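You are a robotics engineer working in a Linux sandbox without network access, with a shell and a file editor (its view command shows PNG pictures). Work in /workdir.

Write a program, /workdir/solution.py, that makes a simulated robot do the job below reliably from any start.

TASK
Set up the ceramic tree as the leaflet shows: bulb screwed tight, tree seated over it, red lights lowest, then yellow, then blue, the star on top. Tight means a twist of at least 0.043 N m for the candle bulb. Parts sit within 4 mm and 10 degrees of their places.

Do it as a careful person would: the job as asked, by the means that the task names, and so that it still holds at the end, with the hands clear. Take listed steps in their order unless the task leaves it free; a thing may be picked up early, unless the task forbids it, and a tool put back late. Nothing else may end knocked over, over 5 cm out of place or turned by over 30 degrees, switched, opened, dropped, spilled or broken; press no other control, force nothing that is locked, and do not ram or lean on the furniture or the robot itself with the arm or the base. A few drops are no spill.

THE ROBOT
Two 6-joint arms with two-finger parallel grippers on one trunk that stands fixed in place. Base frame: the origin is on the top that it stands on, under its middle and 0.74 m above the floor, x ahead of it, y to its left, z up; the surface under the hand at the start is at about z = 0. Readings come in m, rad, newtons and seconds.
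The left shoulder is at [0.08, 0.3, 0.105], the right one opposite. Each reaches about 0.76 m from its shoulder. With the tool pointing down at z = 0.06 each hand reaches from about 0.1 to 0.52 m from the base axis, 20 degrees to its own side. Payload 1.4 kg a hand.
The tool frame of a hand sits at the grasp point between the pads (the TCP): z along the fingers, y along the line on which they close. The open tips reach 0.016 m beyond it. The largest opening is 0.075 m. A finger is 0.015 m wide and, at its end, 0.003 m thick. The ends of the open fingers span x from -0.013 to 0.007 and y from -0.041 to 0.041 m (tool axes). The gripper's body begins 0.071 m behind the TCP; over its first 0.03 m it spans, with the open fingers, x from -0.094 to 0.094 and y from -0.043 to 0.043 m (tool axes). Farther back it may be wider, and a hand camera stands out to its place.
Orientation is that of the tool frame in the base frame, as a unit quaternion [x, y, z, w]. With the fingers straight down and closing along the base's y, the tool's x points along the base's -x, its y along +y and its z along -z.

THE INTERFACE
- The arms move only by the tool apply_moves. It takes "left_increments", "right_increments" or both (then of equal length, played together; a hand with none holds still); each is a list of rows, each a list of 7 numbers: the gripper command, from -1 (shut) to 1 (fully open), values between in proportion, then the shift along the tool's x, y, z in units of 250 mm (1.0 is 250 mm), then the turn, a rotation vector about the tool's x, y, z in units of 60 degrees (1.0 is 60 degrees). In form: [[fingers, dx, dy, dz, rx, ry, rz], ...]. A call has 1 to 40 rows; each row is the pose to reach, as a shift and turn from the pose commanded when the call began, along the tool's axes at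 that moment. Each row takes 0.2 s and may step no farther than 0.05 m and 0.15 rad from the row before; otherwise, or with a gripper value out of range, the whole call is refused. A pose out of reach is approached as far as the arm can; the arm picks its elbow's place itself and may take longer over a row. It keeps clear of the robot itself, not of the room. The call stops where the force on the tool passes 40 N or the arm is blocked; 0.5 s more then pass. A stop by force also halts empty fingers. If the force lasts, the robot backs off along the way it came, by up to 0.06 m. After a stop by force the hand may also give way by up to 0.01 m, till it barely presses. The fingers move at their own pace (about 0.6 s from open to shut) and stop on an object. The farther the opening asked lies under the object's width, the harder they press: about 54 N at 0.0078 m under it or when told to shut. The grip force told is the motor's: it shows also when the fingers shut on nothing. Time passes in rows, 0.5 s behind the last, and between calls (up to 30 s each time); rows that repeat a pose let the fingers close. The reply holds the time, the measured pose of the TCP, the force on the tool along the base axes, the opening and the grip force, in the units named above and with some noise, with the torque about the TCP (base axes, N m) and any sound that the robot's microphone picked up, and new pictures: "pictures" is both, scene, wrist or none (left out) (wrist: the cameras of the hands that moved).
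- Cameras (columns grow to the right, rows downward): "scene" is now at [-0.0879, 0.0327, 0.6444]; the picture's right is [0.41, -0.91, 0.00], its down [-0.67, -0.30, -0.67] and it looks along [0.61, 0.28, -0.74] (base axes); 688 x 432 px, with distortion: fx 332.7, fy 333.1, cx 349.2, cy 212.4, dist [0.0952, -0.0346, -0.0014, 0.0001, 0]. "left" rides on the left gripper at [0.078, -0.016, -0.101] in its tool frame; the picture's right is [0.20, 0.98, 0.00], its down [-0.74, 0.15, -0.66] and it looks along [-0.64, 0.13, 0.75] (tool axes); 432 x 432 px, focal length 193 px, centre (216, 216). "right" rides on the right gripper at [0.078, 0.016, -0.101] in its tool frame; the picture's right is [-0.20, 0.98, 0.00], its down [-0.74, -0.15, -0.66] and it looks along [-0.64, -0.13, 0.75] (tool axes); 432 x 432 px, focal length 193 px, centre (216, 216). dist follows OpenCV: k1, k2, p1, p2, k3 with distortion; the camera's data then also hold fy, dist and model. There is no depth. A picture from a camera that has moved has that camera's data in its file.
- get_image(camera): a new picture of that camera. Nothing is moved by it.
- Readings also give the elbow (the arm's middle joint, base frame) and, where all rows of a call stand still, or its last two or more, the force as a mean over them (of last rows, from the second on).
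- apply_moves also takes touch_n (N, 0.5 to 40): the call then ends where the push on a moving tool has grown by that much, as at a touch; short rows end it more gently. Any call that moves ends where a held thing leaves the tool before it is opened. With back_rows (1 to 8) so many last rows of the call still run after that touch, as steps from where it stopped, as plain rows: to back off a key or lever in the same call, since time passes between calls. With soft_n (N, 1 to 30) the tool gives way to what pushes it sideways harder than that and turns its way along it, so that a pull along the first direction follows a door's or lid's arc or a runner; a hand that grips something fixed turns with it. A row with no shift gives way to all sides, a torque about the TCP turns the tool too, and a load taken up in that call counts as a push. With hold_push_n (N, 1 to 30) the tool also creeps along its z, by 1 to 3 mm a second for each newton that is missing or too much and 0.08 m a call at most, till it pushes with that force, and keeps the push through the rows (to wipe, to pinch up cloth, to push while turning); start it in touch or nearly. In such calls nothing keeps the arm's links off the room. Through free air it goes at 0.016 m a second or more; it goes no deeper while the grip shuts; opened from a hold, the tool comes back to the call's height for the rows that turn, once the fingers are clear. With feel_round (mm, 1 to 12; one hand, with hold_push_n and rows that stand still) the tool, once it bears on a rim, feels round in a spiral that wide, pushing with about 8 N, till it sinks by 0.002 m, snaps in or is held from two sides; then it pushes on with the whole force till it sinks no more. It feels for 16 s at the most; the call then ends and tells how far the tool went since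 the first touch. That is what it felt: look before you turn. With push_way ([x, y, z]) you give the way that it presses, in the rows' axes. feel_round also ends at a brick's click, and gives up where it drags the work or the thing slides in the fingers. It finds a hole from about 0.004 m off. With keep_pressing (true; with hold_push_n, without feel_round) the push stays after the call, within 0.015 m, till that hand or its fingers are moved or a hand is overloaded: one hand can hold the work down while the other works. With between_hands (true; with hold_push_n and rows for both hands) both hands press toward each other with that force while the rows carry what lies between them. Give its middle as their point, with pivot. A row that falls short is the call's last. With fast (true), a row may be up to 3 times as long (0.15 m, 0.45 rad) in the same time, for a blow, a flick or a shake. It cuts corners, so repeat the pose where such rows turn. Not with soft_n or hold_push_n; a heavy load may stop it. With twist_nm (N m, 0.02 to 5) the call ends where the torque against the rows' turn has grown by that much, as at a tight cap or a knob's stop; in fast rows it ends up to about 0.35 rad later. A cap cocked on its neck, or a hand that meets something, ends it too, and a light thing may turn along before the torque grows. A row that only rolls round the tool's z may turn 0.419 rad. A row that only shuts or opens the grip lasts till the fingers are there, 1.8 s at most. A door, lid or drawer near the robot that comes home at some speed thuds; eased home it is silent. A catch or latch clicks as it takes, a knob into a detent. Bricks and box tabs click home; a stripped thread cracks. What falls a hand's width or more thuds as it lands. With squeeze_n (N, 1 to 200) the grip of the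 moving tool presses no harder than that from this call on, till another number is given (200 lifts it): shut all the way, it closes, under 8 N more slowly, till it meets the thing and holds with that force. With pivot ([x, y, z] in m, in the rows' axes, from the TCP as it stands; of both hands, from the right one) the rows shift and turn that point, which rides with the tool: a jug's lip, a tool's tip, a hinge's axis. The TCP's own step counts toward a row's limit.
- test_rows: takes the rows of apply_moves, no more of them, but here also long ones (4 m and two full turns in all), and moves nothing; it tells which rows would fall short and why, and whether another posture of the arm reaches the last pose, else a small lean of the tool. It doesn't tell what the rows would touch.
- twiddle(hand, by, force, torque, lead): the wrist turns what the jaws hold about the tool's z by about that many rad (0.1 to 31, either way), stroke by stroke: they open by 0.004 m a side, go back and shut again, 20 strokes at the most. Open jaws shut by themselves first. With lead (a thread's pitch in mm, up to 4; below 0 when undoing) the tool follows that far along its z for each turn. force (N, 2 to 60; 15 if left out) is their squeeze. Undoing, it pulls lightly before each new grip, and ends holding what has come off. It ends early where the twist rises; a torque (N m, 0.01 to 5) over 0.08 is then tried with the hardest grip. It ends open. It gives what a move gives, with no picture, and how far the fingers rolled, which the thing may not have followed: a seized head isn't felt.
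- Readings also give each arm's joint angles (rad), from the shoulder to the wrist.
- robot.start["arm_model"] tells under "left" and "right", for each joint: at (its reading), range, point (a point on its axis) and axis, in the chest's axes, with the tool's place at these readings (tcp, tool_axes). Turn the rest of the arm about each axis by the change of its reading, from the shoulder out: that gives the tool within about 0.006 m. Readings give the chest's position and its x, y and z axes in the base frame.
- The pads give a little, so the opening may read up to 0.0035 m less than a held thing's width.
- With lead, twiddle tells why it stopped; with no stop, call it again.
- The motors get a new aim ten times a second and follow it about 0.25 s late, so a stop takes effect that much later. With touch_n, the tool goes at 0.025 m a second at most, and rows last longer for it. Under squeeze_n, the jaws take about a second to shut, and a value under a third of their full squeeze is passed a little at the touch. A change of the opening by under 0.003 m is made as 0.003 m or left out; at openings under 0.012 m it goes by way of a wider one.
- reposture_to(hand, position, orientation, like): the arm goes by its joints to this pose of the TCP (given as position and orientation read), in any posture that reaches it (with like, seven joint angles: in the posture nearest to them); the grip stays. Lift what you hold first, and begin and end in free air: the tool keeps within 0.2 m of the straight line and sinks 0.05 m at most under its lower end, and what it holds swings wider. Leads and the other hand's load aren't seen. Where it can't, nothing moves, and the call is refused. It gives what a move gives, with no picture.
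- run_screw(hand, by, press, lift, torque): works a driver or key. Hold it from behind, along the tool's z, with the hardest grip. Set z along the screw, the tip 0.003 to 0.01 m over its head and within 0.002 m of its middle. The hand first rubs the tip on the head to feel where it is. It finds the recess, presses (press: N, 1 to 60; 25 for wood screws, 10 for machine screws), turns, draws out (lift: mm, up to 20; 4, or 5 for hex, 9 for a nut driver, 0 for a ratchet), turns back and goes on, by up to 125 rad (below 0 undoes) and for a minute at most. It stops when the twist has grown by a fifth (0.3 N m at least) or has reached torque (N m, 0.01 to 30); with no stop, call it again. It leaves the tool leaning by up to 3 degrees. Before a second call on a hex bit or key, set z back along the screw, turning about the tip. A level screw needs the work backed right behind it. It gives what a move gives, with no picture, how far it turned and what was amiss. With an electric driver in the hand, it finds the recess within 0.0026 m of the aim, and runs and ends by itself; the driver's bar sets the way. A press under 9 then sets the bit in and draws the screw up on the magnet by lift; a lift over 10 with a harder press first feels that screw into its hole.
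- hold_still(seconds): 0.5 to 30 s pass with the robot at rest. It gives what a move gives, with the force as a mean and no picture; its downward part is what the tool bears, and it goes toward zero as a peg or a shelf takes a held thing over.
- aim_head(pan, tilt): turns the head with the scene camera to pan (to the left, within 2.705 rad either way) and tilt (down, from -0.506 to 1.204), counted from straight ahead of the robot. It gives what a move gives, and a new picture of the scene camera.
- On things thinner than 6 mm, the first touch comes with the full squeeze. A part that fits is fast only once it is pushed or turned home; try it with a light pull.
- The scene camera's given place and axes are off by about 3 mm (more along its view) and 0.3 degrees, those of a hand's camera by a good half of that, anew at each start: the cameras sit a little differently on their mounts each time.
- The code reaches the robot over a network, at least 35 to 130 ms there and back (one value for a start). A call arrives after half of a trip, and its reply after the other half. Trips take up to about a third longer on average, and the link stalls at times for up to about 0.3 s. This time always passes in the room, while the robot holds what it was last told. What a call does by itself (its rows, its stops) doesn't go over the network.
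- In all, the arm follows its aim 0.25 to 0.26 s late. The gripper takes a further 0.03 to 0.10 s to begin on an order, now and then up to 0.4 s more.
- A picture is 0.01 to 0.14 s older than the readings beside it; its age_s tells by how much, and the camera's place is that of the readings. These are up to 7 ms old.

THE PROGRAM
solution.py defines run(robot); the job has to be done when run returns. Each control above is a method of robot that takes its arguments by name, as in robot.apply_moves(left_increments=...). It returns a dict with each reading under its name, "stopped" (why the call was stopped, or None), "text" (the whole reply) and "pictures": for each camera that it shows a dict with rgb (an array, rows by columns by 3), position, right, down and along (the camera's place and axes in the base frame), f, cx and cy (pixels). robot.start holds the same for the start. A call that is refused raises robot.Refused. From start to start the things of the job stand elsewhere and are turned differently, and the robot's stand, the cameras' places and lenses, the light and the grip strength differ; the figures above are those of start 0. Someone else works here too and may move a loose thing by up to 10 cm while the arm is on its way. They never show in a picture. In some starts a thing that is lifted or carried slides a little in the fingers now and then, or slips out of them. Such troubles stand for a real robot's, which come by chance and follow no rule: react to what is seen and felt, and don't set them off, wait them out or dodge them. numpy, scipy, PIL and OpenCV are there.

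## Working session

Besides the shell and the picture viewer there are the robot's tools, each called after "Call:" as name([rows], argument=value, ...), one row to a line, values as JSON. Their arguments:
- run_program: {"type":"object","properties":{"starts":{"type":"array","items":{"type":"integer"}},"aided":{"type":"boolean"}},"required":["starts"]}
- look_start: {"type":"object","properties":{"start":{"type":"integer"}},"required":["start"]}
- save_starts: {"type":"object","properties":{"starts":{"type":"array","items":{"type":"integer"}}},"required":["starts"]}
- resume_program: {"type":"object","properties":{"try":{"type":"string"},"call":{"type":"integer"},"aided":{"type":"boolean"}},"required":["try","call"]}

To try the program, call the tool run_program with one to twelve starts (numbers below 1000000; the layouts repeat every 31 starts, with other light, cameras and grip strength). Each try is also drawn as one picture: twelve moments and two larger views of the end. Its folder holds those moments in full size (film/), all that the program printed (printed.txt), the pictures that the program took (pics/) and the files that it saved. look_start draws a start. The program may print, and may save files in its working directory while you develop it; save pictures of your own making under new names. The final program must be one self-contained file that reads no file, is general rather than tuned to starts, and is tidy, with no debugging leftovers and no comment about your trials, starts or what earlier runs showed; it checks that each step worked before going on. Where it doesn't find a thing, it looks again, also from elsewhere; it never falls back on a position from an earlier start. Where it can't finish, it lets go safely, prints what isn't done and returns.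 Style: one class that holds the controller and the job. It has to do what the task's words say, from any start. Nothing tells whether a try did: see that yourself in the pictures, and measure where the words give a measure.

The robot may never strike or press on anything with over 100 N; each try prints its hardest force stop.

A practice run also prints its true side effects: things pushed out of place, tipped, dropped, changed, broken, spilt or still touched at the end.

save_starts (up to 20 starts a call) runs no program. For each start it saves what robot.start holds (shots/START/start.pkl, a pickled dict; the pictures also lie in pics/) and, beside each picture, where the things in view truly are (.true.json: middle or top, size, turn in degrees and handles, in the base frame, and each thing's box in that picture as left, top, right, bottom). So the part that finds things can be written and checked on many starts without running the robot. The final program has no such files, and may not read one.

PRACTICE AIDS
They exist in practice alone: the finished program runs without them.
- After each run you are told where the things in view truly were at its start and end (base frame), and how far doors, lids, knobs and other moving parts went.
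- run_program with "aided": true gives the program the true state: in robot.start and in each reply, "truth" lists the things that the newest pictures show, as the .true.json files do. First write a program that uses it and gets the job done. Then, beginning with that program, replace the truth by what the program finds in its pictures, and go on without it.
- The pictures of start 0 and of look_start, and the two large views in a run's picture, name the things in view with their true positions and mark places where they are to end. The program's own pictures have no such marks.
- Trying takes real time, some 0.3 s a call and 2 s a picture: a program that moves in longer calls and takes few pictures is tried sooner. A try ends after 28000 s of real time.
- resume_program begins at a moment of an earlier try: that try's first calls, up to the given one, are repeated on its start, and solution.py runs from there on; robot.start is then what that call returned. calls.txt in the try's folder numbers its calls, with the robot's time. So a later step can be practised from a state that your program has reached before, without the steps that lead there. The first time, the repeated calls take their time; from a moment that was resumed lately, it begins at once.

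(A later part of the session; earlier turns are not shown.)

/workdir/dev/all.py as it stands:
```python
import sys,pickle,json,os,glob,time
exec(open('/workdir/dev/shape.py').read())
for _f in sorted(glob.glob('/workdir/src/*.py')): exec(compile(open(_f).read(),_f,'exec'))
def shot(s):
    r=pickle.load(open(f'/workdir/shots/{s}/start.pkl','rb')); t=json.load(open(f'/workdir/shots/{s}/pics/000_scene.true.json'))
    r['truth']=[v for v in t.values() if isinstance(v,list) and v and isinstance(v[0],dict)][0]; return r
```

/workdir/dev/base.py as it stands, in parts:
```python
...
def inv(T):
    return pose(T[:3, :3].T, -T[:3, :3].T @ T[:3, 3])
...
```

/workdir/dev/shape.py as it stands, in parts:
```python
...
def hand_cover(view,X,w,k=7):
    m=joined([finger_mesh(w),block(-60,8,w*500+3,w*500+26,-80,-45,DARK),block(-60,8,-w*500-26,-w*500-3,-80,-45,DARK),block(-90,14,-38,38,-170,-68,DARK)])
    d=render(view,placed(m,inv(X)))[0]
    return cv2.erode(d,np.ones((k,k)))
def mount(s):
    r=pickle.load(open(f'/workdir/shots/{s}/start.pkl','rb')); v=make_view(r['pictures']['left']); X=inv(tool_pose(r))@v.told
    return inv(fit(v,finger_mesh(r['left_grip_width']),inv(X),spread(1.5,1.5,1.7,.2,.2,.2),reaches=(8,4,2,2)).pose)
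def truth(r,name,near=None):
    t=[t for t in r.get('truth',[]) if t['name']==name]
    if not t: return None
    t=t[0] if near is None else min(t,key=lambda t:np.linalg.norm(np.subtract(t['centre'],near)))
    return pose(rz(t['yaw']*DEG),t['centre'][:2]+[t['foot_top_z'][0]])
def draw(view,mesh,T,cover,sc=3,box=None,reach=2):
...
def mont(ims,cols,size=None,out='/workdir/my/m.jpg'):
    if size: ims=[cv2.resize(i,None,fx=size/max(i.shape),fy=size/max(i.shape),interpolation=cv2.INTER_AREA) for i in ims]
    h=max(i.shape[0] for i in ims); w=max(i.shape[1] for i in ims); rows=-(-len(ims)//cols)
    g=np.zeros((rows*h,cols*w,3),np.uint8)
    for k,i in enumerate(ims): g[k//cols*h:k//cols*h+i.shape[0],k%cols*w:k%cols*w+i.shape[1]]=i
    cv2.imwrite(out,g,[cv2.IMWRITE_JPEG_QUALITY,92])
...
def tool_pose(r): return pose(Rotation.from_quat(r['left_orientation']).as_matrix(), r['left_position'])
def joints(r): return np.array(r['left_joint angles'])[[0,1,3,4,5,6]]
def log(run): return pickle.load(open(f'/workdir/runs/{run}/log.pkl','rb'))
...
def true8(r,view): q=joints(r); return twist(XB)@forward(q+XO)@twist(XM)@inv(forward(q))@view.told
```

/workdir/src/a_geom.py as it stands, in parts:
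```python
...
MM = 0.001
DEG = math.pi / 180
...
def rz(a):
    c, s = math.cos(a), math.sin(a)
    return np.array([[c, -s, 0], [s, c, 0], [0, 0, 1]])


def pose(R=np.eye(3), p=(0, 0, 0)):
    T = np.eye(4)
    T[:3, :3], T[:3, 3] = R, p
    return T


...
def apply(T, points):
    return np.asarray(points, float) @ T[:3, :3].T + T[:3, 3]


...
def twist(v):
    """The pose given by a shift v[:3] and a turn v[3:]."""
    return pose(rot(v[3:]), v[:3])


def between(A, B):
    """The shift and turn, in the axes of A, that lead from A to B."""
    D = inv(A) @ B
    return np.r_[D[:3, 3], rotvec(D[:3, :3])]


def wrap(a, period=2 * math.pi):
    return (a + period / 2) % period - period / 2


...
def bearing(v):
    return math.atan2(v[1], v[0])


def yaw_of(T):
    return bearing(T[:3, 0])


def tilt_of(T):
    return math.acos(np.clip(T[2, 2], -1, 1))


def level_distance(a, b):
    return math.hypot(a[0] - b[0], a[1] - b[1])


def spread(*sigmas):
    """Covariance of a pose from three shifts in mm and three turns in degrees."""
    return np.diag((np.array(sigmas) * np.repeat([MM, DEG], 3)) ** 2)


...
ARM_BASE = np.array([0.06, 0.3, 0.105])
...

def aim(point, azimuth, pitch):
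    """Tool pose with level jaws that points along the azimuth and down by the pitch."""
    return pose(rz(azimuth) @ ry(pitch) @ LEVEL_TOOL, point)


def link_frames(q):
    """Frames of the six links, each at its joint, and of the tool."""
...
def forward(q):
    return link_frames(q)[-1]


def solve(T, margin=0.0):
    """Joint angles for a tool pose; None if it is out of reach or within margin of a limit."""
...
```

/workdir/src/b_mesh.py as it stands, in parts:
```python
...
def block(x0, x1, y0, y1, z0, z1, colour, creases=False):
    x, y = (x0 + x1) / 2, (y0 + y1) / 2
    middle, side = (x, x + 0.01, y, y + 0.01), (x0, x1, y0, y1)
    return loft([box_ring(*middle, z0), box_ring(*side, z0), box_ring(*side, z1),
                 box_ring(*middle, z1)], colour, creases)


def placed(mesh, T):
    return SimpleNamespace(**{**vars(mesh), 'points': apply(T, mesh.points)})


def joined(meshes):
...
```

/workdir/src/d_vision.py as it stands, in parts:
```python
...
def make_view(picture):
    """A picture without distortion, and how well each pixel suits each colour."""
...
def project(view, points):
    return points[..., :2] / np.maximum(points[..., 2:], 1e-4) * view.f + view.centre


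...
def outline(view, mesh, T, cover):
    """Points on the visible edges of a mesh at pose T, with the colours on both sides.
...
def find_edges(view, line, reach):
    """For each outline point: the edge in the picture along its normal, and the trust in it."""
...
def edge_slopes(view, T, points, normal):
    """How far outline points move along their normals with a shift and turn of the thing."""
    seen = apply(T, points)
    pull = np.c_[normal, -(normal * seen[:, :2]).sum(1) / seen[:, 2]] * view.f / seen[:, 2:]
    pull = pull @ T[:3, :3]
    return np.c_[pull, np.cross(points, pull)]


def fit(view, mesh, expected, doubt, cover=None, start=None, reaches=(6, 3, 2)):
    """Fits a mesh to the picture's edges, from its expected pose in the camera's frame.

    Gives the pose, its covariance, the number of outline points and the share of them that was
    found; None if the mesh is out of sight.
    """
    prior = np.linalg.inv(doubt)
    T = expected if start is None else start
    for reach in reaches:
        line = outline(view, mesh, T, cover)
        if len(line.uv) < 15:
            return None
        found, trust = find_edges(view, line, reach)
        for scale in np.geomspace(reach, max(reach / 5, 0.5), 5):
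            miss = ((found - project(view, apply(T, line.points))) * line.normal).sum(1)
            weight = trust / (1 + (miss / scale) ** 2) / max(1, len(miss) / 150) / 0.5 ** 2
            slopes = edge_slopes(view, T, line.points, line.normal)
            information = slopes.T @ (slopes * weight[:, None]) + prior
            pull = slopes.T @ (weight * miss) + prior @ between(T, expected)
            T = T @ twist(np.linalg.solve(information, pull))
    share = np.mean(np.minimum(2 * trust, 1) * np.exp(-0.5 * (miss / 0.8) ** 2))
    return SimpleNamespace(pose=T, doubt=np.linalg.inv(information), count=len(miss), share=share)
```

```bash
cd /workdir; cat > /tmp/a.py <<'E'
exec(open('/workdir/dev/all.py').read())
L=log('009_start8'); X=mount(8); T=None; ims=[]
for i in range(14,33):
    r=L[i][2]; v=make_view(r['pictures']['left']); C=true8(r,v); t=[t for t in r['truth'] if t['name']=='glazed tree'][0]
    if T is None or i>30: T=inv(C)@truth(r,'glazed tree')
    c=hand_cover(v,X,r['left_grip_width'])
    t0=time.time(); f=fit(v,MESHES['tree'],T,spread(5,5,3,3,3,3),c,reaches=(10,6,3,2)); T=f.pose; W=C@T
    print(i,'%.2f %d %.3f'%(f.share,f.count,time.time()-t0),(apply(W,[0,0,0.0937])-t['centre'])*1000,'tilt %.1f'%(tilt_of(W)/DEG),t['tilt'],'yaw %.1f'%(yaw_of(W)/DEG),t['yaw'],t['centre'],apply(X@T,[0,0,0.174])*1000,apply(X@T,[0,0,0])*1000,(forward(joints(r))-forward(r['qc']))[:3,3]*1000)
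    if i in (15,19,22,26): ims.append(draw(v,MESHES['tree'],T,c,sc=1,box=(0,0,432,432))[::-1,::-1])
ims+=[L[i][2]['pictures']['scene']['rgb'][:,100:532,::-1] for i in (19,22,24,30)]
mont(ims,4)
E
python /tmp/a.py
```

```text
14 0.49 695 0.034 [-0.3  -1.96  0.77] tilt 0.6 0 yaw -170.9 -171.0 [0.69, 0.03, 0.094] [-0.72 -2.38  4.73] [163.68  -0.68  61.7 ] [-1.2   1.35  3.18]
15 0.53 671 0.032 [ 0.23 -1.8   0.98] tilt 0.5 0 yaw -170.8 -171.0 [0.69, 0.031, 0.094] [-0.81  0.16  3.77] [162.38   0.23  64.14] [-1.3   0.77  2.91]
16 0.55 679 0.033 [ 0.26 -0.16  1.98] tilt 0.7 0 yaw -170.8 -171.0 [0.687, 0.032, 0.094] [-0.98  0.12  3.91] [160.64   0.7   68.37] [  1.     0.4  -15.69]
17 0.57 655 0.034 [ 0.66 -1.34  3.05] tilt 0.5 0 yaw -170.4 -171.0 [0.678, 0.036, 0.094] [-1.18  0.27  4.53] [156.8    0.61  77.46] [ -2.15   0.14 -35.43]
18 0.59 662 0.033 [ 1.32 -0.69  3.83] tilt 1.7 2 yaw -169.9 -170.0 [0.664, 0.042, 0.096] [-1.29  0.37  4.73] [154.43   0.4   82.37] [ -7.11   3.47 -52.62]
19 0.58 662 0.033 [ 0.67 -2.15  3.96] tilt 1.8 2 yaw -169.9 -170.0 [0.628, 0.058, 0.178] [-1.36  0.25  4.42] [153.94   0.64  82.89] [ -5.09   0.81 -50.07]
20 0.61 663 0.032 [ 0.63 -1.11  2.48] tilt 1.8 2 yaw -169.1 -169.0 [0.51, 0.16, 0.18] [-1.38  0.18  4.95] [153.78   0.54  83.69] [ -6.93   0.85 -46.71]
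21 0.60 663 0.031 [ 0.94 -1.16  2.6 ] tilt 1.7 2 yaw -169.1 -169.0 [0.518, 0.159, 0.201] [-1.37  0.24  5.04] [153.85   0.43  83.67] [ -8.29   0.85 -44.72]
22 0.59 655 0.032 [ 1.22 -1.52  2.3 ] tilt 1.8 2 yaw -169.1 -169.0 [0.519, 0.16, 0.2] [-1.34  0.23  4.8 ] [153.69   0.42  83.81] [ -7.8    1.51 -45.56]
23 0.60 656 0.034 [ 1.6  -1.33  1.85] tilt 2.4 3 yaw -169.1 -169.0 [0.517, 0.161, 0.155] [-1.4   0.23  4.96] [153.73   0.55  83.78] [ -8.43   3.57 -50.75]
24 0.59 659 0.034 [ 0.59 -2.36  2.65] tilt 2.4 3 yaw -169.1 -169.0 [0.519, 0.161, 0.147] [-1.38  0.31  5.17] [153.96   0.4   83.56] [ -9.73   4.68 -47.83]
25 0.60 655 0.032 [ 1.16 -2.39  2.26] tilt 2.2 3 yaw -169.1 -169.0 [0.518, 0.16, 0.137] [-1.4   0.2   5.01] [153.73   0.55  83.82] [-10.28   5.59 -48.19]
26 0.60 668 0.031 [ 0.96 -2.69  2.33] tilt 1.7 2 yaw -169.2 -169.0 [0.52, 0.159, 0.132] [-1.4   0.28  5.  ] [153.81   0.44  83.65] [ -8.9    3.94 -44.94]
27 0.61 670 0.031 [ 0.66 -3.18  1.78] tilt 1.2 2 yaw -169.0 -169.0 [0.521, 0.16, 0.13] [-1.4   0.34  4.72] [154.28   0.25  82.44] [ -9.08   4.89 -39.68]
28 0.60 679 0.031 [ 0.64 -2.44  1.73] tilt 1.0 1 yaw -168.9 -169.0 [0.521, 0.16, 0.123] [-1.37  0.36  4.72] [154.28   0.24  82.48] [ -9.45   5.17 -38.39]
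29 0.58 690 0.031 [ 0.37 -1.12  1.83] tilt 1.5 2 yaw -168.8 -169.0 [0.522, 0.159, 0.123] [-1.31  0.31  4.52] [156.62   0.13  77.56] [ -7.61   5.51 -30.64]
30 0.58 667 0.032 [ 0.72 -2.17  1.42] tilt 1.7 2 yaw -168.8 -169.0 [0.522, 0.159, 0.123] [-1.12  0.35  4.37] [158.9   -0.36  72.69] [ -7.24   4.6  -22.84]
31 0.63 573 0.032 [ 0.2  -1.97  0.36] tilt 1.3 0 yaw -168.8 -169.0 [0.519, 0.159, 0.122] [17.93 -2.31 -4.28] [178.82  -0.64  61.98] [ -0.25   1.87 -10.31]
32 0.71 340 0.023 [ 0.21 -0.34 -0.81] tilt 0.7 0 yaw -168.9 -169.0 [0.519, 0.159, 0.122] [27.7   1.39 60.  ] [191.14   3.1  119.68] [ 1.29 -0.89  0.28]
```

View /workdir/my/m.jpg

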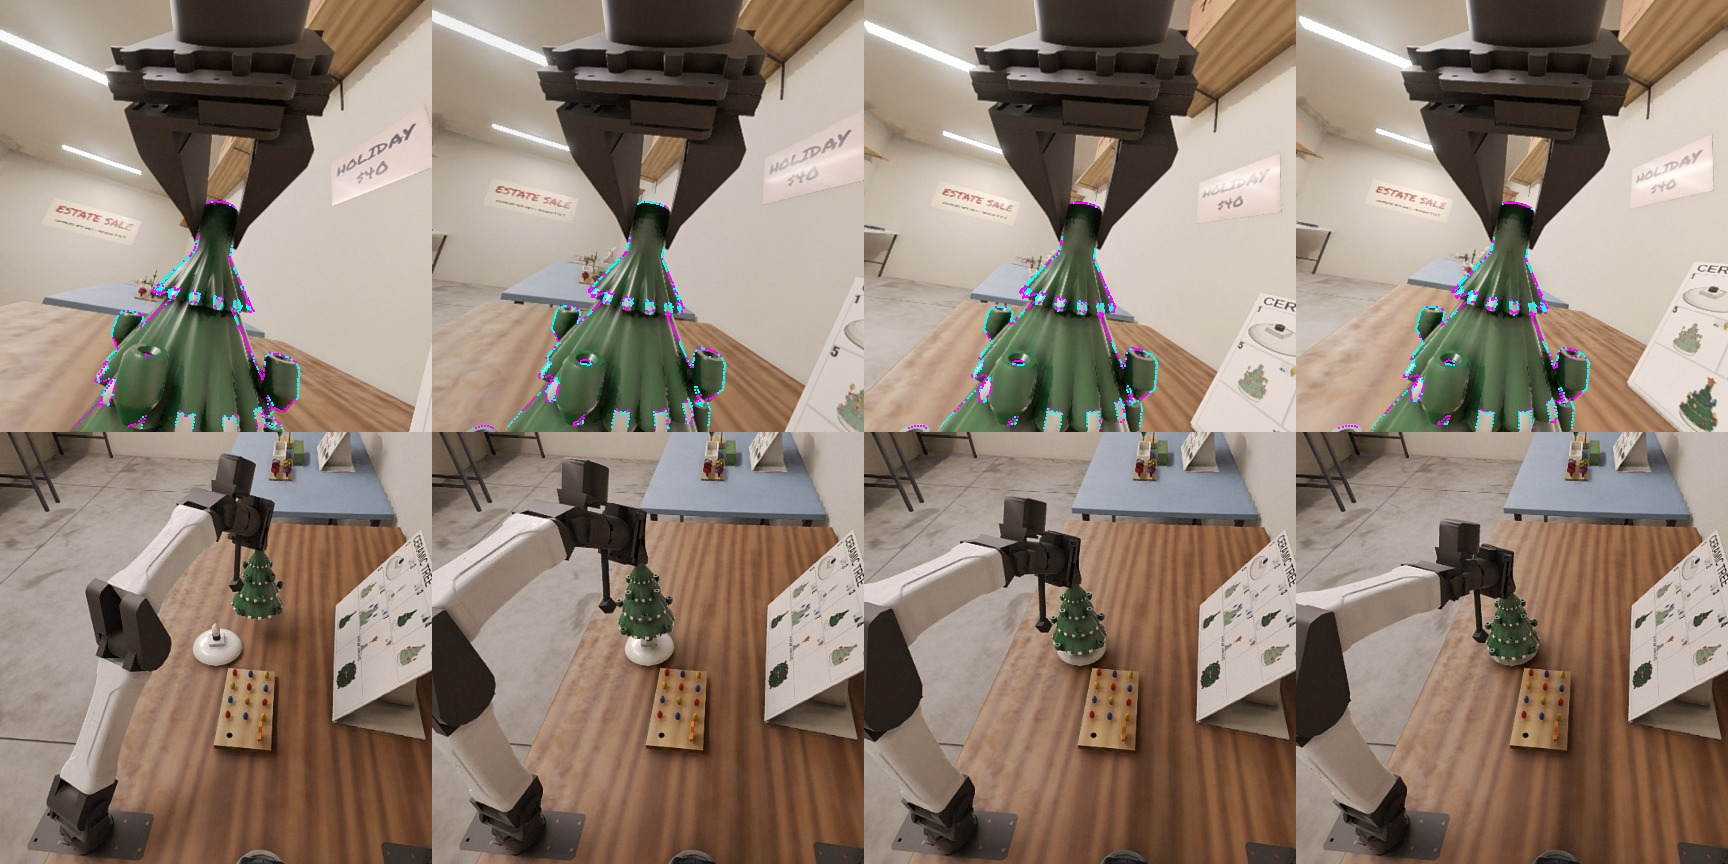

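```bash
cd /workdir; cat > /tmp/a.py <<'E'
exec(open('/workdir/dev/all.py').read())
np.set_printoptions(precision=3)
def J(q): return np.array([(forward(q+1e-5*e)-forward(q))[:3,3]/1e-5 for e in np.eye(6)])
L=log('009_start8')
for i in list(range(5,10))+list(range(18,28)):
    r=L[i][2]; q=joints(r); print(i,(r['qc']-q)*1000,J(q)[:,2],r['left_mean force'])
L=log('013_start8')
for i in list(range(7,31))+list(range(64,80)):
    r=L[i][2]; q=joints(r); print(i,np.round((r['qc']-L[i-1][2]['qc'])*1000),np.round((q-joints(L[i-1][2]))*1000),np.round((r['qc']-q)*1000),np.round((tool_pose(r)-forward(r['qc']))[:3,3]*1000,1))
L=log('008_start8')
for i in range(5,9): r=L[i][2]; print(i,(r['qc']-joints(r))*1000,r['left_mean force'] if 'left_mean force' in r else '')
print([ (L[i][2]['left_torque'][2]) for i in range(21,104)])
print([ (L[i][2]['left_finger_force']) for i in range(21,104,7)])
E
python /tmp/a.py
```

```text
5 [-0.428  8.193 -8.3    7.396  0.781  1.391] [ 0.    -0.685 -0.473 -0.227 -0.     0.001] [-2.9, 1.04, -0.09]
6 [  0.727 -18.665  11.847   8.111   2.961   1.188] [ 0.    -0.668 -0.469 -0.227 -0.     0.001] [6.58, -3.2, -1.25]
7 [ -1.846 -15.441  10.576   2.161   2.405   1.051] [ 0.    -0.648 -0.463 -0.227 -0.     0.001] [6.33, -2.71, -0.81]
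8 [ -0.466 -10.9     0.582   7.617   3.803   0.903] [ 0.    -0.627 -0.457 -0.227 -0.     0.001] [6.32, -3.59, -1.12]
9 [ -1.138 -12.156   0.914   7.546   3.151   0.742] [ 0.    -0.607 -0.452 -0.226 -0.     0.001] [5.79, -2.8, -1.11]
18 [  0.6   -38.345 -25.935 -78.781   1.99    6.482] [ 0.    -0.635 -0.446 -0.198  0.001  0.001] [-4.76, 1.86, -7.58]
19 [ -2.665 -33.855 -27.801 -86.4    -1.081   4.373] [ 0.    -0.595 -0.423 -0.197  0.001  0.001] [-2.24, 0.86, -6.76]
20 [ -7.518 -34.323 -29.295 -87.073 -16.528  -2.353] [ 0.    -0.448 -0.443 -0.195 -0.008  0.002] [3.74, -1.58, -3.05]
21 [ -7.351 -22.62  -37.385 -85.422 -15.066  -4.036] [ 0.    -0.456 -0.438 -0.196 -0.008  0.002] [-4.94, 0.53, -9.3]
22 [ -4.988 -26.195 -33.722 -89.475 -12.664  -3.257] [ 0.    -0.457 -0.438 -0.195 -0.009  0.002] [-3.02, 0.58, -6.95]
23 [  0.353 -36.242 -34.168 -90.273  -7.649  -1.398] [ 0.    -0.456 -0.444 -0.193 -0.009  0.002] [3.87, -1.18, -2.59]
24 [  2.207 -31.451 -30.001 -95.488  -6.09    0.29 ] [ 0.    -0.457 -0.446 -0.194 -0.009  0.002] [2.9, -0.43, -2.93]
25 [  3.461 -31.437 -30.23  -96.592  -6.217   1.461] [ 0.    -0.457 -0.446 -0.194 -0.008  0.002] [1.94, -0.33, -3.35]
26 [ -0.043 -33.435 -24.434 -88.415  -8.751   1.633] [ 0.    -0.459 -0.448 -0.196 -0.008  0.002] [2.45, -0.26, -2.73]
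27 [  0.453 -25.466 -22.662 -84.18  -12.285   2.805] [ 0.    -0.459 -0.45  -0.198 -0.007  0.001] [3.38, -0.35, -2.0]
7 [-463. -140.  457. -282. -164. -239.] [-469. -131.  451. -274. -167. -248.] [ 4. -4. -4.  0.  2.  5.] [-0.2  1.1 -1.9]
8 [  11.  204. -129.  -77.    6.   10.] [  12.  193. -124.  -74.    3.   10.] [ 3.  7. -8. -3.  5.  5.] [-2.9  1.  -0.6]
9 [  2.   8. -21.  12.   1.   2.] [  4.   9. -23.   7.   2.   4.] [ 2.  6. -6.  2.  4.  3.] [-1.3  0.4  0.4]
10 [ 1. -3.  3. -1.  0.  1.] [0. 0. 0. 0. 0. 0.] [ 2.  3. -3.  2.  5.  4.] [-0.5  0.2  0.5]
11 [ 1. -3.  3. -1.  0.  1.] [0. 0. 0. 2. 0. 0.] [ 3.  0.  1. -1.  5.  4.] [0.3 0.5 0.6]
12 [  2.  18.  66. -84.   1.   2.] [  1.  14.  61. -77.   3.   2.] [ 4.  4.  5. -8.  3.  4.] [0.1 0.9 2.8]
13 [ -1. -21. -62.  83.  -1.  -1.] [  0.  -9. -52.  72.   0.   0.] [ 3. -8. -5.  4.  2.  3.] [-0.3  0.9 -4.1]
14 [ 0.  0. -0.  0.  0. -0.] [0. 0. 0. 0. 0. 0.] [ 3. -8. -5.  4.  2.  3.] [-0.2  0.9 -4.1]
15 [ -1.   5. -17.  12.  -1.  -1.] [ -1.   0. -13.   9.   0.   0.] [ 2. -3. -9.  7.  2.  2.] [-0.5  0.9 -3.4]
16 [-0.  2. -5.  3. -0. -0.] [ 0.  0. -5.  1.  0. -2.] [ 2. -1. -9.  9.  2.  3.] [-0.3  0.9 -2.7]
17 [-2. -1.  1.  0. -1. -2.] [0. 0. 0. 0. 0. 0.] [ 0. -2. -8.  9.  1.  2.] [-0.1  0.2 -2.6]
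18 [ -1.  19.  64. -83.  -0.  -0.] [ -2.   7.  40. -57.  -7.   3.] [  2.  10.  16. -17.   7.  -2.] [ 1.  -0.9  7.5]
19 [ -1. -20. -63.  83.  -1.  -1.] [ -2.  -5. -47.  68.   0.  -3.] [ 2. -5.  0. -1.  7.  0.] [-0.6 -0.1 -2.3]
20 [0. 0. 0. 0. 0. 0.] [0. 0. 0. 0. 0. 0.] [ 2. -5.  0. -1.  7.  0.] [-0.6 -0.1 -2.3]
21 [-5. -4.  7. -2. -3. -5.] [-3. -2.  2.  0.  0. -5.] [ 0. -6.  5. -4.  4.  1.] [ 0.8 -0.4 -1.2]
22 [-1. -2.  8. -6. -1. -1.] [ 0. -1.  7. -4.  0.  0.] [-1. -8.  7. -6.  3. -0.] [ 0.3 -0.6 -0.5]
23 [-2. -1.  1.  0. -1. -2.] [-4. -2.  0.  0. -1. -2.] [ 1. -7.  7. -5.  3.  0.] [ 0.6 -0.1 -0.7]
24 [  1.  20.  63. -83.   1.   1.] [  5.  10.  63. -87.  -6.   3.] [-3.  3.  8. -2. 10. -2.] [ 1.2 -2.8  3.9]
25 [ -1. -20. -63.  83.  -1.  -1.] [ -3. -10. -47.  75.   0.  -1.] [-1. -7. -8.  6.  9. -2.] [-1.1 -1.6 -4.3]
26 [0. 0. 0. 0. 0. 0.] [0. 0. 0. 0. 0. 0.] [-1. -7. -8.  6.  9. -2.] [-1.1 -1.6 -4.3]
27 [ 2. -4. -4.  8.  1.  2.] [ 0. -5. -6.  9.  2.  0.] [ 2. -6. -6.  5.  8.  0.] [-1.  -0.5 -4.2]
28 [ 3. -3.  1.  2.  1.  2.] [ 3. -2. -1.  2.  5.  1.] [ 1. -7. -4.  5.  5.  2.] [-0.2 -0.7 -3.4]
29 [ 5. -2.  5. -4.  3.  4.] [ 4. -2.  0.  0.  2.  2.] [ 2. -7.  1.  1.  5.  3.] [ 0.5  0.2 -2.3]
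30 [  4.  18.  68. -87.   2.   3.] [  3.   5.  61. -91.   2.   4.] [3. 6. 8. 5. 6. 3.] [ 3.5 -0.4  5.8]
64 [-173.  658. -742.  294.  450.  778.] [-171.  646. -724.  282.  444.  777.] [ -0.  14. -22.  17.   5.   1.] [-1.2 -0.3  0.6]
65 [-62.  44.  15. -85. -26. -63.] [-63.  52.  -7. -64. -21. -59.] [ 0.  6.  0. -5.  1. -3.] [-0.7  0.7  1.9]
66 [ -3.   5. -16.  10.  -1.  -3.] [-3.  5. -9.  5.  0. -4.] [ 1.  5. -7.  1. -0. -1.] [-1.   1.   0.5]
67 [ -1.   3. -10.   7.  -0.  -1.] [  0.   4. -14.   7.   0.   0.] [ 0.  4. -3.  1. -1. -2.] [-0.2 -0.   0.8]
68 [ 0. -1. -1.  2.  0.  0.] [ 1.  0. -3.  2.  0.  2.] [-0.  3. -1.  1. -0. -3.] [-0.1 -0.1  1. ]
69 [  1. -19. 115. -96.   1.   1.] [  0. -12.  94. -79.   0.  -2.] [  1.  -4.  20. -16.   0.  -0.] [ 0.3 -0.4  4. ]
70 [  -1.   17. -112.   95.   -0.   -1.] [   0.   15. -105.   87.    0.    0.] [-0. -2. 14. -8. -0. -1.] [ 0.1 -0.9  3. ]
71 [-1.  3.  1. -4. -0. -1.] [ 2.  5.  0. -1.  0.  2.] [ -3.  -4.  14. -11.  -1.  -4.] [-0.7 -1.3  1.7]
72 [-1.  5. -8.  3. -0. -1.] [-2.  0.  0.  0.  0. -2.] [-3.  1.  6. -9. -1. -3.] [-1.3 -0.9  1.8]
73 [-1.  5. -8.  3. -0. -1.] [-1.  4. -3.  0.  0.  0.] [-3.  1.  2. -6. -2. -5.] [-1.1 -0.5  1.3]
74 [  0. -16. 108. -92.   0.   0.] [  0. -30.  87. -74.   0.  -2.] [ -2.  16.  22. -24.  -2.  -2.] [-1.9 -0.1 13.4]
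75 [  -1.   18. -114.   96.   -0.   -1.] [  -2.   39. -108.   81.    0.   -1.] [-1. -5. 16. -9. -2. -2.] [ 0.6 -0.8  2. ]
76 [0. 0. 0. 0. 0. 0.] [0. 0. 0. 0. 0. 0.] [-1. -5. 16. -9. -2. -2.] [ 0.6 -0.7  2. ]
77 [ 5. -8. 13. -3.  2.  5.] [ 2. -2. 21. -4.  0.  1.] [  2. -12.   8.  -8.   0.   2.] [ 0.3  1.  -3.4]
78 [  5.  11. -33.  24.   2.   5.] [  3.   0. -30.  19.   0.   4.] [ 4. -1.  5. -3.  2.  3.] [0.7 1.4 1.4]
79 [ 4. -4. 15. -9.  2.  4.] [ 4.  0.  2. -1.  0.  3.] [  4.  -4.  18. -11.   4.   4.] [1.2 1.4 2.7]
5 [ 1.731  6.006 -6.906  6.782 10.805  2.395] [2.89, -1.41, 1.28]
6 [-23.99  -20.902   5.921  26.684  44.229  18.387] [4.22, -5.94, -1.75]
7 [-21.241 -17.236  -4.971  32.362  37.599  17.103] [6.24, -5.16, -2.28]
8 [-4. -4.  0.  0.  5.  9.] 
[0.02, 0.06, 0.02, 0.01, 0.0, -0.01, 0.01, 0.02, 0.04, 0.06, 0.01, 0.02, -0.04, -0.02, 0.01, 0.04, 0.0, 0.02, -0.03, 0.0, 0.01, 0.04, 0.02, 0.05, 0.04, 0.01, -0.05, -0.01, 0.02, 0.01, 0.03, 0.05, -0.02, -0.03, -0.07, 0.05, 0.05, 0.05, 0.03, -0.02, -0.05, -0.05, 0.07, 0.02, 0.03, 0.02, 0.03, -0.03, -0.03, 0.04, 0.06, -0.01, 0.03, -0.01, 0.0, 0.02, 0.02, 0.05, 0.09, 0.09, 0.03, -0.01, 0.0, 0.11, 0.12, 0.17, 0.11, 0.05, -0.04, -0.02, 0.18, 0.21, 0.14, 0.07, 0.0, -0.03, 0.02, 0.17, 0.18, 0.16, 0.12, 0.06, -0.01]
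[14.0, 12.3, 10.1, 8.7, 11.4, 12.1, 9.0, 9.1, 11.9, 8.5, 9.6, 9.9]
```

```bash
cd /workdir; python - <<'E'
s=open('src/a_geom.py').read()
s=s.replace('''def wrap(a,''','''def adjoint(T):
    """Carries a small shift and turn from the frame T over to the frame in which T is given."""
    R = T[:3, :3]
    return np.block([[R, np.cross(T[:3, 3], R.T).T], [np.zeros((3, 3)), R]])


def wrap(a,''')
s=s.replace('''

def aim(point''','''JOINT_STIFFNESS = np.array([80, 80, 80, 10, 10, 10])
JOINT_STICKING = np.array([3, 7, 8, 7, 3, 3]) * 1e-3


def aim(point''',1)
s+='''

def give(q, force):
    """How far the command must lie beyond the joints for the TCP to push with this force."""
    frames = link_frames(q)
    axes = [-frames[0][:3, 2], *(T[:3, 1] for T in frames[1:4]),
            frames[4][:3, 2], -frames[5][:3, 2]]
    torques = [axis @ np.cross(frames[6][:3, 3] - T[:3, 3], force)
               for axis, T in zip(axes, frames)]
    return torques / JOINT_STIFFNESS


def joint_path(corners, pace):
    """Joint angles along straight lines between the corners, about a pace of the tool apart."""
    path = []
    for a, b in zip(corners, corners[1:]):
        tools = [forward(q) for q in np.linspace(a, b, 5)]
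        steps = np.array([between(A, B) for A, B in zip(tools, tools[1:])])
        length = 4 * (np.linalg.norm(steps.reshape(4, 2, 3), axis=2) * [1, 0.25]).max()
        path += list(np.linspace(a, b, 2 + int(length / pace))[1:])
    return path


def outward(point):
    """The azimuth in which the arm stretches to reach the point."""
    return bearing(point - ARM_BASE)
'''
open('src/a_geom.py','w').write(s)
s=open('src/d_vision.py').read()
s=s[:s.index("def fit(")]+'''def fit(view, mesh, expected, doubt, cover=None, start=None, reaches=(6, 3, 2)):
    """Fits a mesh to the picture's edges, from its expected pose in the camera's frame.

    Gives the pose, its covariance, the number of outline points, the share of them that was found
    and how unlikely the pose was beforehand; None if the mesh is out of sight.
    """
    prior = np.linalg.inv(doubt)
    T = expected if start is None else start
    for reach in reaches:
        line = outline(view, mesh, T, cover)
        if len(line.uv) < 12:
            return None
        found, trust = find_edges(view, line, reach)
        for scale in np.geomspace(reach, max(reach / 5, 0.5), 5):
            miss = ((found - project(view, apply(T, line.points))) * line.normal).sum(1)
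            weight = trust / (1 + (miss / scale) ** 2) / max(1, len(miss) / 100) / 0.6 ** 2
            slopes = edge_slopes(view, T, line.points, line.normal)
            information = slopes.T @ (slopes * weight[:, None]) + prior
            pull = slopes.T @ (weight * miss) - prior @ between(expected, T)
            T = T @ twist(np.linalg.solve(information, pull))
    share = np.mean(np.minimum(2 * trust, 1) * np.exp(-0.5 * (miss / 0.8) ** 2))
    change = between(expected, T)
    return SimpleNamespace(pose=T, doubt=np.linalg.inv(information), count=len(miss), share=share,
                           surprise=math.sqrt(change @ prior @ change))


def slide(view, mesh, T, doubt, cover):
    """Slides the outline over the picture as far as the doubt allows: the best score and pose."""
    line = outline(view, mesh, T, cover)
    if len(line.uv) < 12:
        return -1, T
    slopes = edge_slopes(view, T, np.tile(line.points.mean(0), (2, 1)), np.eye(2))
    scatter = slopes @ doubt @ slopes.T + np.eye(2)
    wide, high = np.minimum(1.5 * np.sqrt(np.diag(scatter)), 30).astype(int)
    shifts = 2 * np.mgrid[-wide:wide + 1, -high:high + 1].reshape(2, -1).T
    some = np.linspace(0, len(line.uv) - 1, min(len(line.uv), 200)).astype(int)
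    score = -0.004 * (shifts @ np.linalg.inv(scatter) * shifts).sum(1)
    for side in (-1, 1):
        uv = np.rint(line.uv + 2 * side * line.normal)[some].astype(int) + shifts[:, None]
        column, row = np.moveaxis(uv.clip(0, np.array(view.rgb.shape[1::-1]) - 1), 2, 0)
        score += side / 2 * (view.suits[row, column, line.after[some]]
                             - view.suits[row, column, line.before[some]]).mean(1)
    shift = shifts[score.argmax()]
    return score.max(), T @ twist(doubt @ slopes.T @ np.linalg.solve(scatter, shift))


def match(view, mesh, expected, doubt, cover):
    """The best fit of a mesh within the doubt about its pose; None if it is out of sight."""
    count = int(min(2.5 * math.sqrt(doubt[5, 5]), math.pi / 4 + 0.01) / (7.5 * DEG))
    fits = []
    for turn in np.arange(-count, count + 1) * 7.5 * DEG:
        start = slide(view, mesh, expected @ pose(rz(turn)), doubt, cover)[1]
        fits.append(fit(view, mesh, expected, doubt, cover, start))
    return max(filter(None, fits), key=lambda f: f.share - 0.002 * f.surprise ** 2, default=None)


def search(view, camera, marks, yaws, count):
    """The likeliest poses on the table of a thing with coloured marks (x, y, z, radius, colour)."""
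    cell, low = 3 * MM, np.array([0.05, -0.42])
    places = low + cell * np.moveaxis(np.mgrid[:320, :300], 0, 2)
    layers = {}
    for z, radius, colour in {tuple(mark[2:]) for mark in marks}:
        seen = apply(inv(camera), np.dstack([places, np.full(places.shape[:2], z * MM)]))
        uv = project(view, seen).astype(np.float32)
        flat = cv2.remap(view.suits[..., colour].copy(), uv[..., 0], uv[..., 1], cv2.INTER_LINEAR)
        near, far = (cv2.GaussianBlur(flat, None, size * radius * MM / cell) for size in (0.5, 1.6))
        layers[z, radius, colour] = near - far
    scores = np.zeros((len(yaws),) + places.shape[:2], np.float32)
    for score, yaw in zip(scores, yaws):
        for mark in marks:
            shift = np.rint(rz(yaw)[:2, :2] @ mark[:2] * MM / cell).astype(int)
            score += np.roll(layers[tuple(mark[2:])], -shift, (0, 1))
    found = []
    for _ in range(count):
        k, i, j = np.unravel_index(scores.argmax(), scores.shape)
        found.append(pose(rz(yaws[k]), (*places[i, j], 0)))
        scores[max(k - 3, 0):k + 4, max(i - 8, 0):i + 9, max(j - 8, 0):j + 9] = -1
    return found
'''
open('src/d_vision.py','w').write(s)
E
cat > /tmp/a.py <<'E'
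exec(open('/workdir/dev/all.py').read())
BM=joined([MESHES['board']]+[placed(MESHES[c],pose(p=np.array([x,y,4 if c==WHITE else 6])*MM)) for c in BOARD_HOLES for x,y in BOARD_HOLES[c]])
MK={'tree':[(0,0,20,55,GREEN),(0,0,70,42,GREEN),(0,0,115,28,GREEN),(0,0,170,12,GREEN)],'foot':[(0,0,20,60,WHITE)]*2+[(0,0,48,10,DARK)],'board':[(x,y,27,6,c) for c in CUPS for x,y in BOARD_HOLES[c]]+[(80,-30,32,11,WHITE),(80,35,42,10,ORANGE)]}
for s in range(31):
    if s==26: continue
    r=shot(s); v=make_view(r['pictures']['scene']); out=[]
    b=truth(r,'tree star'); B=b@pose(p=[-.08,-.035,-.006])
    for name,W in (('tree',truth(r,'glazed tree')),('foot',truth(r,'tree foot')),('board',B)):
        t=time.time(); c=search(v,v.told,MK[name],np.arange(0,360,4)*DEG if name=='board' else [0],3); m=BM if name=='board' else MESHES[name]
        fs=[match(v,m,inv(v.told)@T,spread(8,8,4,.5,.5,4 if name=='board' else 30),None) for T in c]
        f=fs[0]; E=v.told@f.pose
        out.append('%s %.2f/%.2f n%d e%s %5.1f %.1fs'%(name,f.share,max([g.share for g in fs[1:] if g and level_distance(g.pose[:3,3],f.pose[:3,3])>0.01]+[0]),f.count,np.round((E-W)[:3,3]*1000),wrap(yaw_of(E)-yaw_of(W),np.pi/2)/DEG,time.time()-t))
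    print(s,truth(r,'tree foot')[2,3],*out)
E
python /tmp/a.py
```

```text
0 0.0 tree 0.83/0.00 n319 e[ 0. -2. -5.]   0.6 1.0s foot 0.95/0.35 n147 e[-4. -2. -1.]  -2.8 0.6s board 0.81/0.28 n408 e[-5. -2. -1.]   0.5 0.3s
1 0.0 tree 0.83/0.00 n343 e[ 4. -4. -7.]  -0.3 0.7s foot 0.94/0.23 n162 e[-1. -4. -2.]  -0.7 0.5s board 0.78/0.22 n450 e[-2. -3.  0.]   0.5 0.2s
2 0.0 tree 0.80/0.00 n329 e[ 5.  1. -6.]   0.2 0.7s foot 0.94/0.25 n159 e[-1. -0.  0.]  -2.7 0.5s board 0.66/0.24 n426 e[ 3. -1. -4.]  -0.2 0.2s
3 0.0 tree 0.81/0.00 n244 e[ 7. -3. -8.]  -0.3 0.7s foot 0.92/0.21 n121 e[ 1. -2. -2.]  -2.5 0.5s board 0.84/0.28 n347 e[ 2. -1. -3.]  -0.4 0.2s
4 0.0 tree 0.81/0.00 n270 e[ 3.  0. -7.]  -0.6 0.7s foot 0.92/0.23 n123 e[-0.  1. -3.]  -1.2 0.5s board 0.73/0.27 n347 e[-1.  2. -3.]   0.1 0.2s
5 0.0 tree 0.80/0.00 n269 e[-0. -3. -8.]  -0.6 0.7s foot 0.94/0.25 n127 e[-3. -3. -3.]  -1.1 0.5s board 0.80/0.28 n348 e[-3. -4. -3.]   0.4 0.2s
6 0.0 tree 0.82/0.00 n252 e[ 2.  1. -7.]   0.8 0.7s foot 0.94/0.28 n117 e[-1. -0. -2.]  -0.5 0.4s board 0.64/0.24 n323 e[  7.   0. -10.]  -0.2 0.2s
7 0.0 tree 0.81/0.00 n292 e[ 9.  1. -7.]  -0.1 0.7s foot 0.94/0.37 n137 e[ 4. -1. -0.]   0.1 0.4s board 0.71/0.26 n368 e[ 5.  1. -4.]  -0.1 0.2s
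8 0.0 tree 0.80/0.00 n311 e[ 9. -4. -5.]  -0.2 0.7s foot 0.93/0.24 n145 e[ 2. -4.  0.]  -1.6 0.5s board 0.74/0.23 n413 e[ 1. -3.  1.]   0.0 0.2s
9 0.0 tree 0.82/0.00 n257 e[ 6.  1. -8.]  -0.8 0.7s foot 0.95/0.33 n121 e[ 3.  1. -3.]  -0.5 0.4s board 0.78/0.28 n348 e[ 4.  2. -5.]   0.1 0.2s
10 0.0 tree 0.81/0.00 n309 e[ 6. -1. -6.]   0.1 0.8s foot 0.94/0.36 n130 e[-1. -2.  1.]  -2.0 0.5s board 0.74/0.23 n402 e[-0. -1. -1.]  -0.1 0.3s
11 0.0 tree 0.81/0.00 n266 e[ 2.  4. -5.]   0.2 0.7s foot 0.91/0.30 n124 e[-2.  3.  0.]   0.2 0.5s board 0.70/0.25 n341 e[ 1.  3. -3.]  -0.6 0.2s
12 0.0 tree 0.77/0.00 n274 e[12. -3. -5.]  -0.1 0.7s foot 0.94/0.29 n121 e[ 3. -2.  3.]  -1.2 0.5s board 0.63/0.24 n323 e[11. -1. -7.]  -0.4 0.3s
13 0.0 tree 0.48/0.49 n254 e[11. -9. -7.]  -0.9 0.8s foot 0.29/0.86 n155 e[-387. -441.   -1.] -16.8 0.5s board 0.71/0.29 n350 e[ 4. -5. -3.]  -0.3 0.2s
14 0.0 tree 0.79/0.00 n283 e[ 1.  6. -9.]   0.5 0.7s foot 0.90/0.32 n125 e[-5.  4. -1.]   0.4 0.4s board 0.77/0.28 n345 e[-3.  3. -2.]   0.0 0.2s
15 0.0 tree 0.77/0.00 n269 e[  3.   0. -10.]   0.5 0.7s foot 0.92/0.26 n118 e[-1.  0. -4.]   2.6 0.5s board 0.78/0.30 n313 e[ 3. -1. -7.]  -0.4 0.2s
16 0.0 tree 0.78/0.00 n262 e[ 7.  5. -7.]   0.1 0.7s foot 0.93/0.29 n123 e[ 1.  4. -0.]   0.0 0.5s board 0.77/0.33 n353 e[0. 4. 1.]   0.7 0.2s
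17 0.0 tree 0.82/0.00 n295 e[ -4.   2. -11.]   0.5 0.8s foot 0.91/0.30 n144 e[-5.  2. -7.]  -4.3 0.5s board 0.69/0.26 n403 e[  1.   1. -11.]   0.1 0.2s
18 0.0 tree 0.79/0.00 n292 e[-2. -1. -5.]  -0.1 0.8s foot 0.91/0.31 n138 e[-5. -1. -1.]  -2.8 0.5s board 0.69/0.23 n397 e[-5. -1. -0.]  -0.2 0.3s
19 0.0 tree 0.20/0.18 n263 e[-2.  3. -6.]  42.9 0.8s foot 0.20/0.29 n144 e[-379. -456.    2.]  15.0 0.5s board 0.53/0.24 n341 e[-13.   4.  -6.]   7.2 0.2s
20 0.0 tree 0.81/0.00 n335 e[ 2. -1. -7.]  -0.1 0.8s foot 0.92/0.19 n159 e[-1. -1. -3.]   0.1 0.6s board 0.73/0.24 n430 e[-0. -0. -4.]  -0.6 0.3s
21 0.0 tree 0.80/0.00 n276 e[11. -3. -7.]   0.1 0.8s foot 0.95/0.28 n125 e[ 3. -4. -0.]  -2.2 0.6s board 0.69/0.27 n350 e[ 1. -4. -0.]   0.6 0.2s
22 0.0 tree 0.81/0.00 n319 e[10.  2. -5.]  -0.2 0.9s foot 0.25/0.95 n136 e[-394. -468.    3.]   6.6 0.6s board 0.75/0.28 n456 e[2. 1. 1.]   0.1 0.3s
23 0.0 tree 0.80/0.00 n252 e[ 6.  0. -6.]  -0.3 0.8s foot 0.95/0.26 n110 e[ 1. -1. -0.]  -0.8 0.5s board 0.83/0.27 n332 e[ 1. -2. -0.]  -0.1 0.2s
24 0.0 tree 0.83/0.00 n272 e[ 3. -1. -7.]   0.0 0.7s foot 0.92/0.27 n132 e[ 1. -2. -2.]  -1.0 0.5s board 0.73/0.28 n380 e[ 1. -4. -3.]   0.1 0.2s
25 0.0 tree 0.81/0.00 n262 e[10.  2. -7.]   1.3 0.7s foot 0.94/0.31 n114 e[1. 2. 1.]   0.6 0.5s board 0.69/0.22 n305 e[ 8.  1. -6.]   0.2 0.2s
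27 0.0 tree 0.81/0.00 n255 e[10. -0. -7.]  -0.4 0.7s foot 0.92/0.29 n119 e[ 1. -0.  0.]   0.7 0.5s board 0.78/0.31 n327 e[ 1. -1.  0.]  -0.5 0.2s
28 0.0 tree 0.82/0.00 n301 e[ -8.   1. -10.]   0.4 0.8s foot 0.93/0.40 n132 e[-8.  2. -6.]  -4.8 0.4s board 0.71/0.28 n379 e[-3.  2. -9.]   0.2 0.2s
29 0.0 tree 0.82/0.00 n325 e[ 6.  8. -5.]   0.4 0.8s foot 0.93/0.22 n143 e[1. 6. 1.]  -1.2 0.5s board 0.72/0.27 n425 e[-1.  5.  2.]   0.8 0.3s
30 0.0 tree 0.82/0.00 n328 e[ 5. -3. -7.]   0.0 0.8s foot 0.93/0.28 n149 e[-1. -4. -1.]  -0.4 0.5s board 0.73/0.26 n407 e[-3. -4.  1.]  -0.3 0.2s
```

```bash
cd /workdir; cat > /tmp/b.py <<'E'
exec(open('/workdir/dev/all.py').read())
ims=[]
for s in (13,19,8):
    r=shot(s); v=make_view(r['pictures']['scene']); sl=np.s_[40:340,300:600]
    ims+=[cv2.resize(x,None,fx=1.4,fy=1.4) for x in (v.rgb[sl][...,::-1].clip(0,255).astype(np.uint8),(v.suits[sl][...,[WHITE,GREEN,WOOD]]*255).astype(np.uint8))]
    v=make_view(r['pictures']['left']); ims+=[v.rgb[:420,:420,::-1].astype(np.uint8),(v.suits[:420,:420,[WHITE,GREEN,DARK]]*255).astype(np.uint8)]
mont(ims,4)
for s in range(31):
    if s==26: continue
    r=shot(s); o=[]
    for cam in ('scene','left'):
        v=make_view(r['pictures'][cam]); 
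        if cam=='scene':
            uv=project(v,apply(inv(v.told),truth(r,'tree foot')[:3,3]+[-0.045,0,0.028])).astype(int); c=v.rgb[uv[1]-1:uv[1]+2,uv[0]-2:uv[0]+3].mean((0,1))
        else: c=v.rgb[400:430,190:240].mean((0,1))
        o.append((int(c[1]),np.log(c[[0,2]]/c[1])))
    print(s,*o[0],*o[1],end=' | ')
E
python /tmp/b.py
```

```text
0 190 [-0.06  0.04] 43 [ 0.17 -0.15] | 1 185 [ 0.03 -0.04] 35 [ 0.16 -0.13] | 2 181 [ 0.05 -0.03] 30 [ 0.17 -0.15] | 3 192 [-0.02 -0.01] 42 [ 0.15 -0.12] | 4 186 [ 0.05 -0.05] 40 [ 0.17 -0.16] | 5 179 [ 0.01 -0.01] 33 [ 0.17 -0.12] | 6 171 [ 0.01 -0.02] 54 [ 0.19 -0.18] | 7 192 [ 0.05 -0.03] 45 [ 0.16 -0.14] | 8 192 [ 0.05 -0.03] 43 [ 0.17 -0.14] | 9 198 [ 0.04 -0.03] 40 [ 0.19 -0.16] | 10 222 [ 0.05 -0.05] 39 [ 0.19 -0.16] | 11 179 [ 0.06 -0.05] 36 [ 0.19 -0.16] | 12 196 [ 0.06 -0.05] 35 [ 0.14 -0.09] | 13 202 [ 0.06 -0.05] 49 [ 0.19 -0.14] | 14 193 [ 0.04 -0.04] 39 [ 0.15 -0.12] | 15 192 [ 0.04 -0.03] 37 [ 0.17 -0.12] | 16 171 [ 0.04 -0.04] 42 [ 0.18 -0.18] | 17 175 [ 0.04 -0.05] 49 [ 0.15 -0.16] | 18 180 [ 0.06 -0.02] 38 [ 0.14 -0.14] | 19 71 [ 0.13 -0.13] 54 [ 0.18 -0.12] | 20 193 [ 0.05 -0.05] 43 [ 0.17 -0.12] | 21 192 [ 0.08 -0.05] 40 [ 0.16 -0.13] | 22 198 [ 0.03 -0.04] 46 [ 0.16 -0.14] | 23 181 [0.01 0.02] 35 [ 0.18 -0.16] | 24 202 [ 0.02 -0.03] 43 [ 0.15 -0.14] | 25 176 [ 0.06 -0.04] 44 [ 0.16 -0.14] | 27 199 [ 0.04 -0.04] 44 [ 0.18 -0.16] | 28 164 [ 0.04 -0.07] 37 [ 0.21 -0.17] | 29 199 [ 0.04 -0.03] 38 [ 0.17 -0.15] | 30 203 [ 0.06 -0.05] 37 [ 0.15 -0.16] | 
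```

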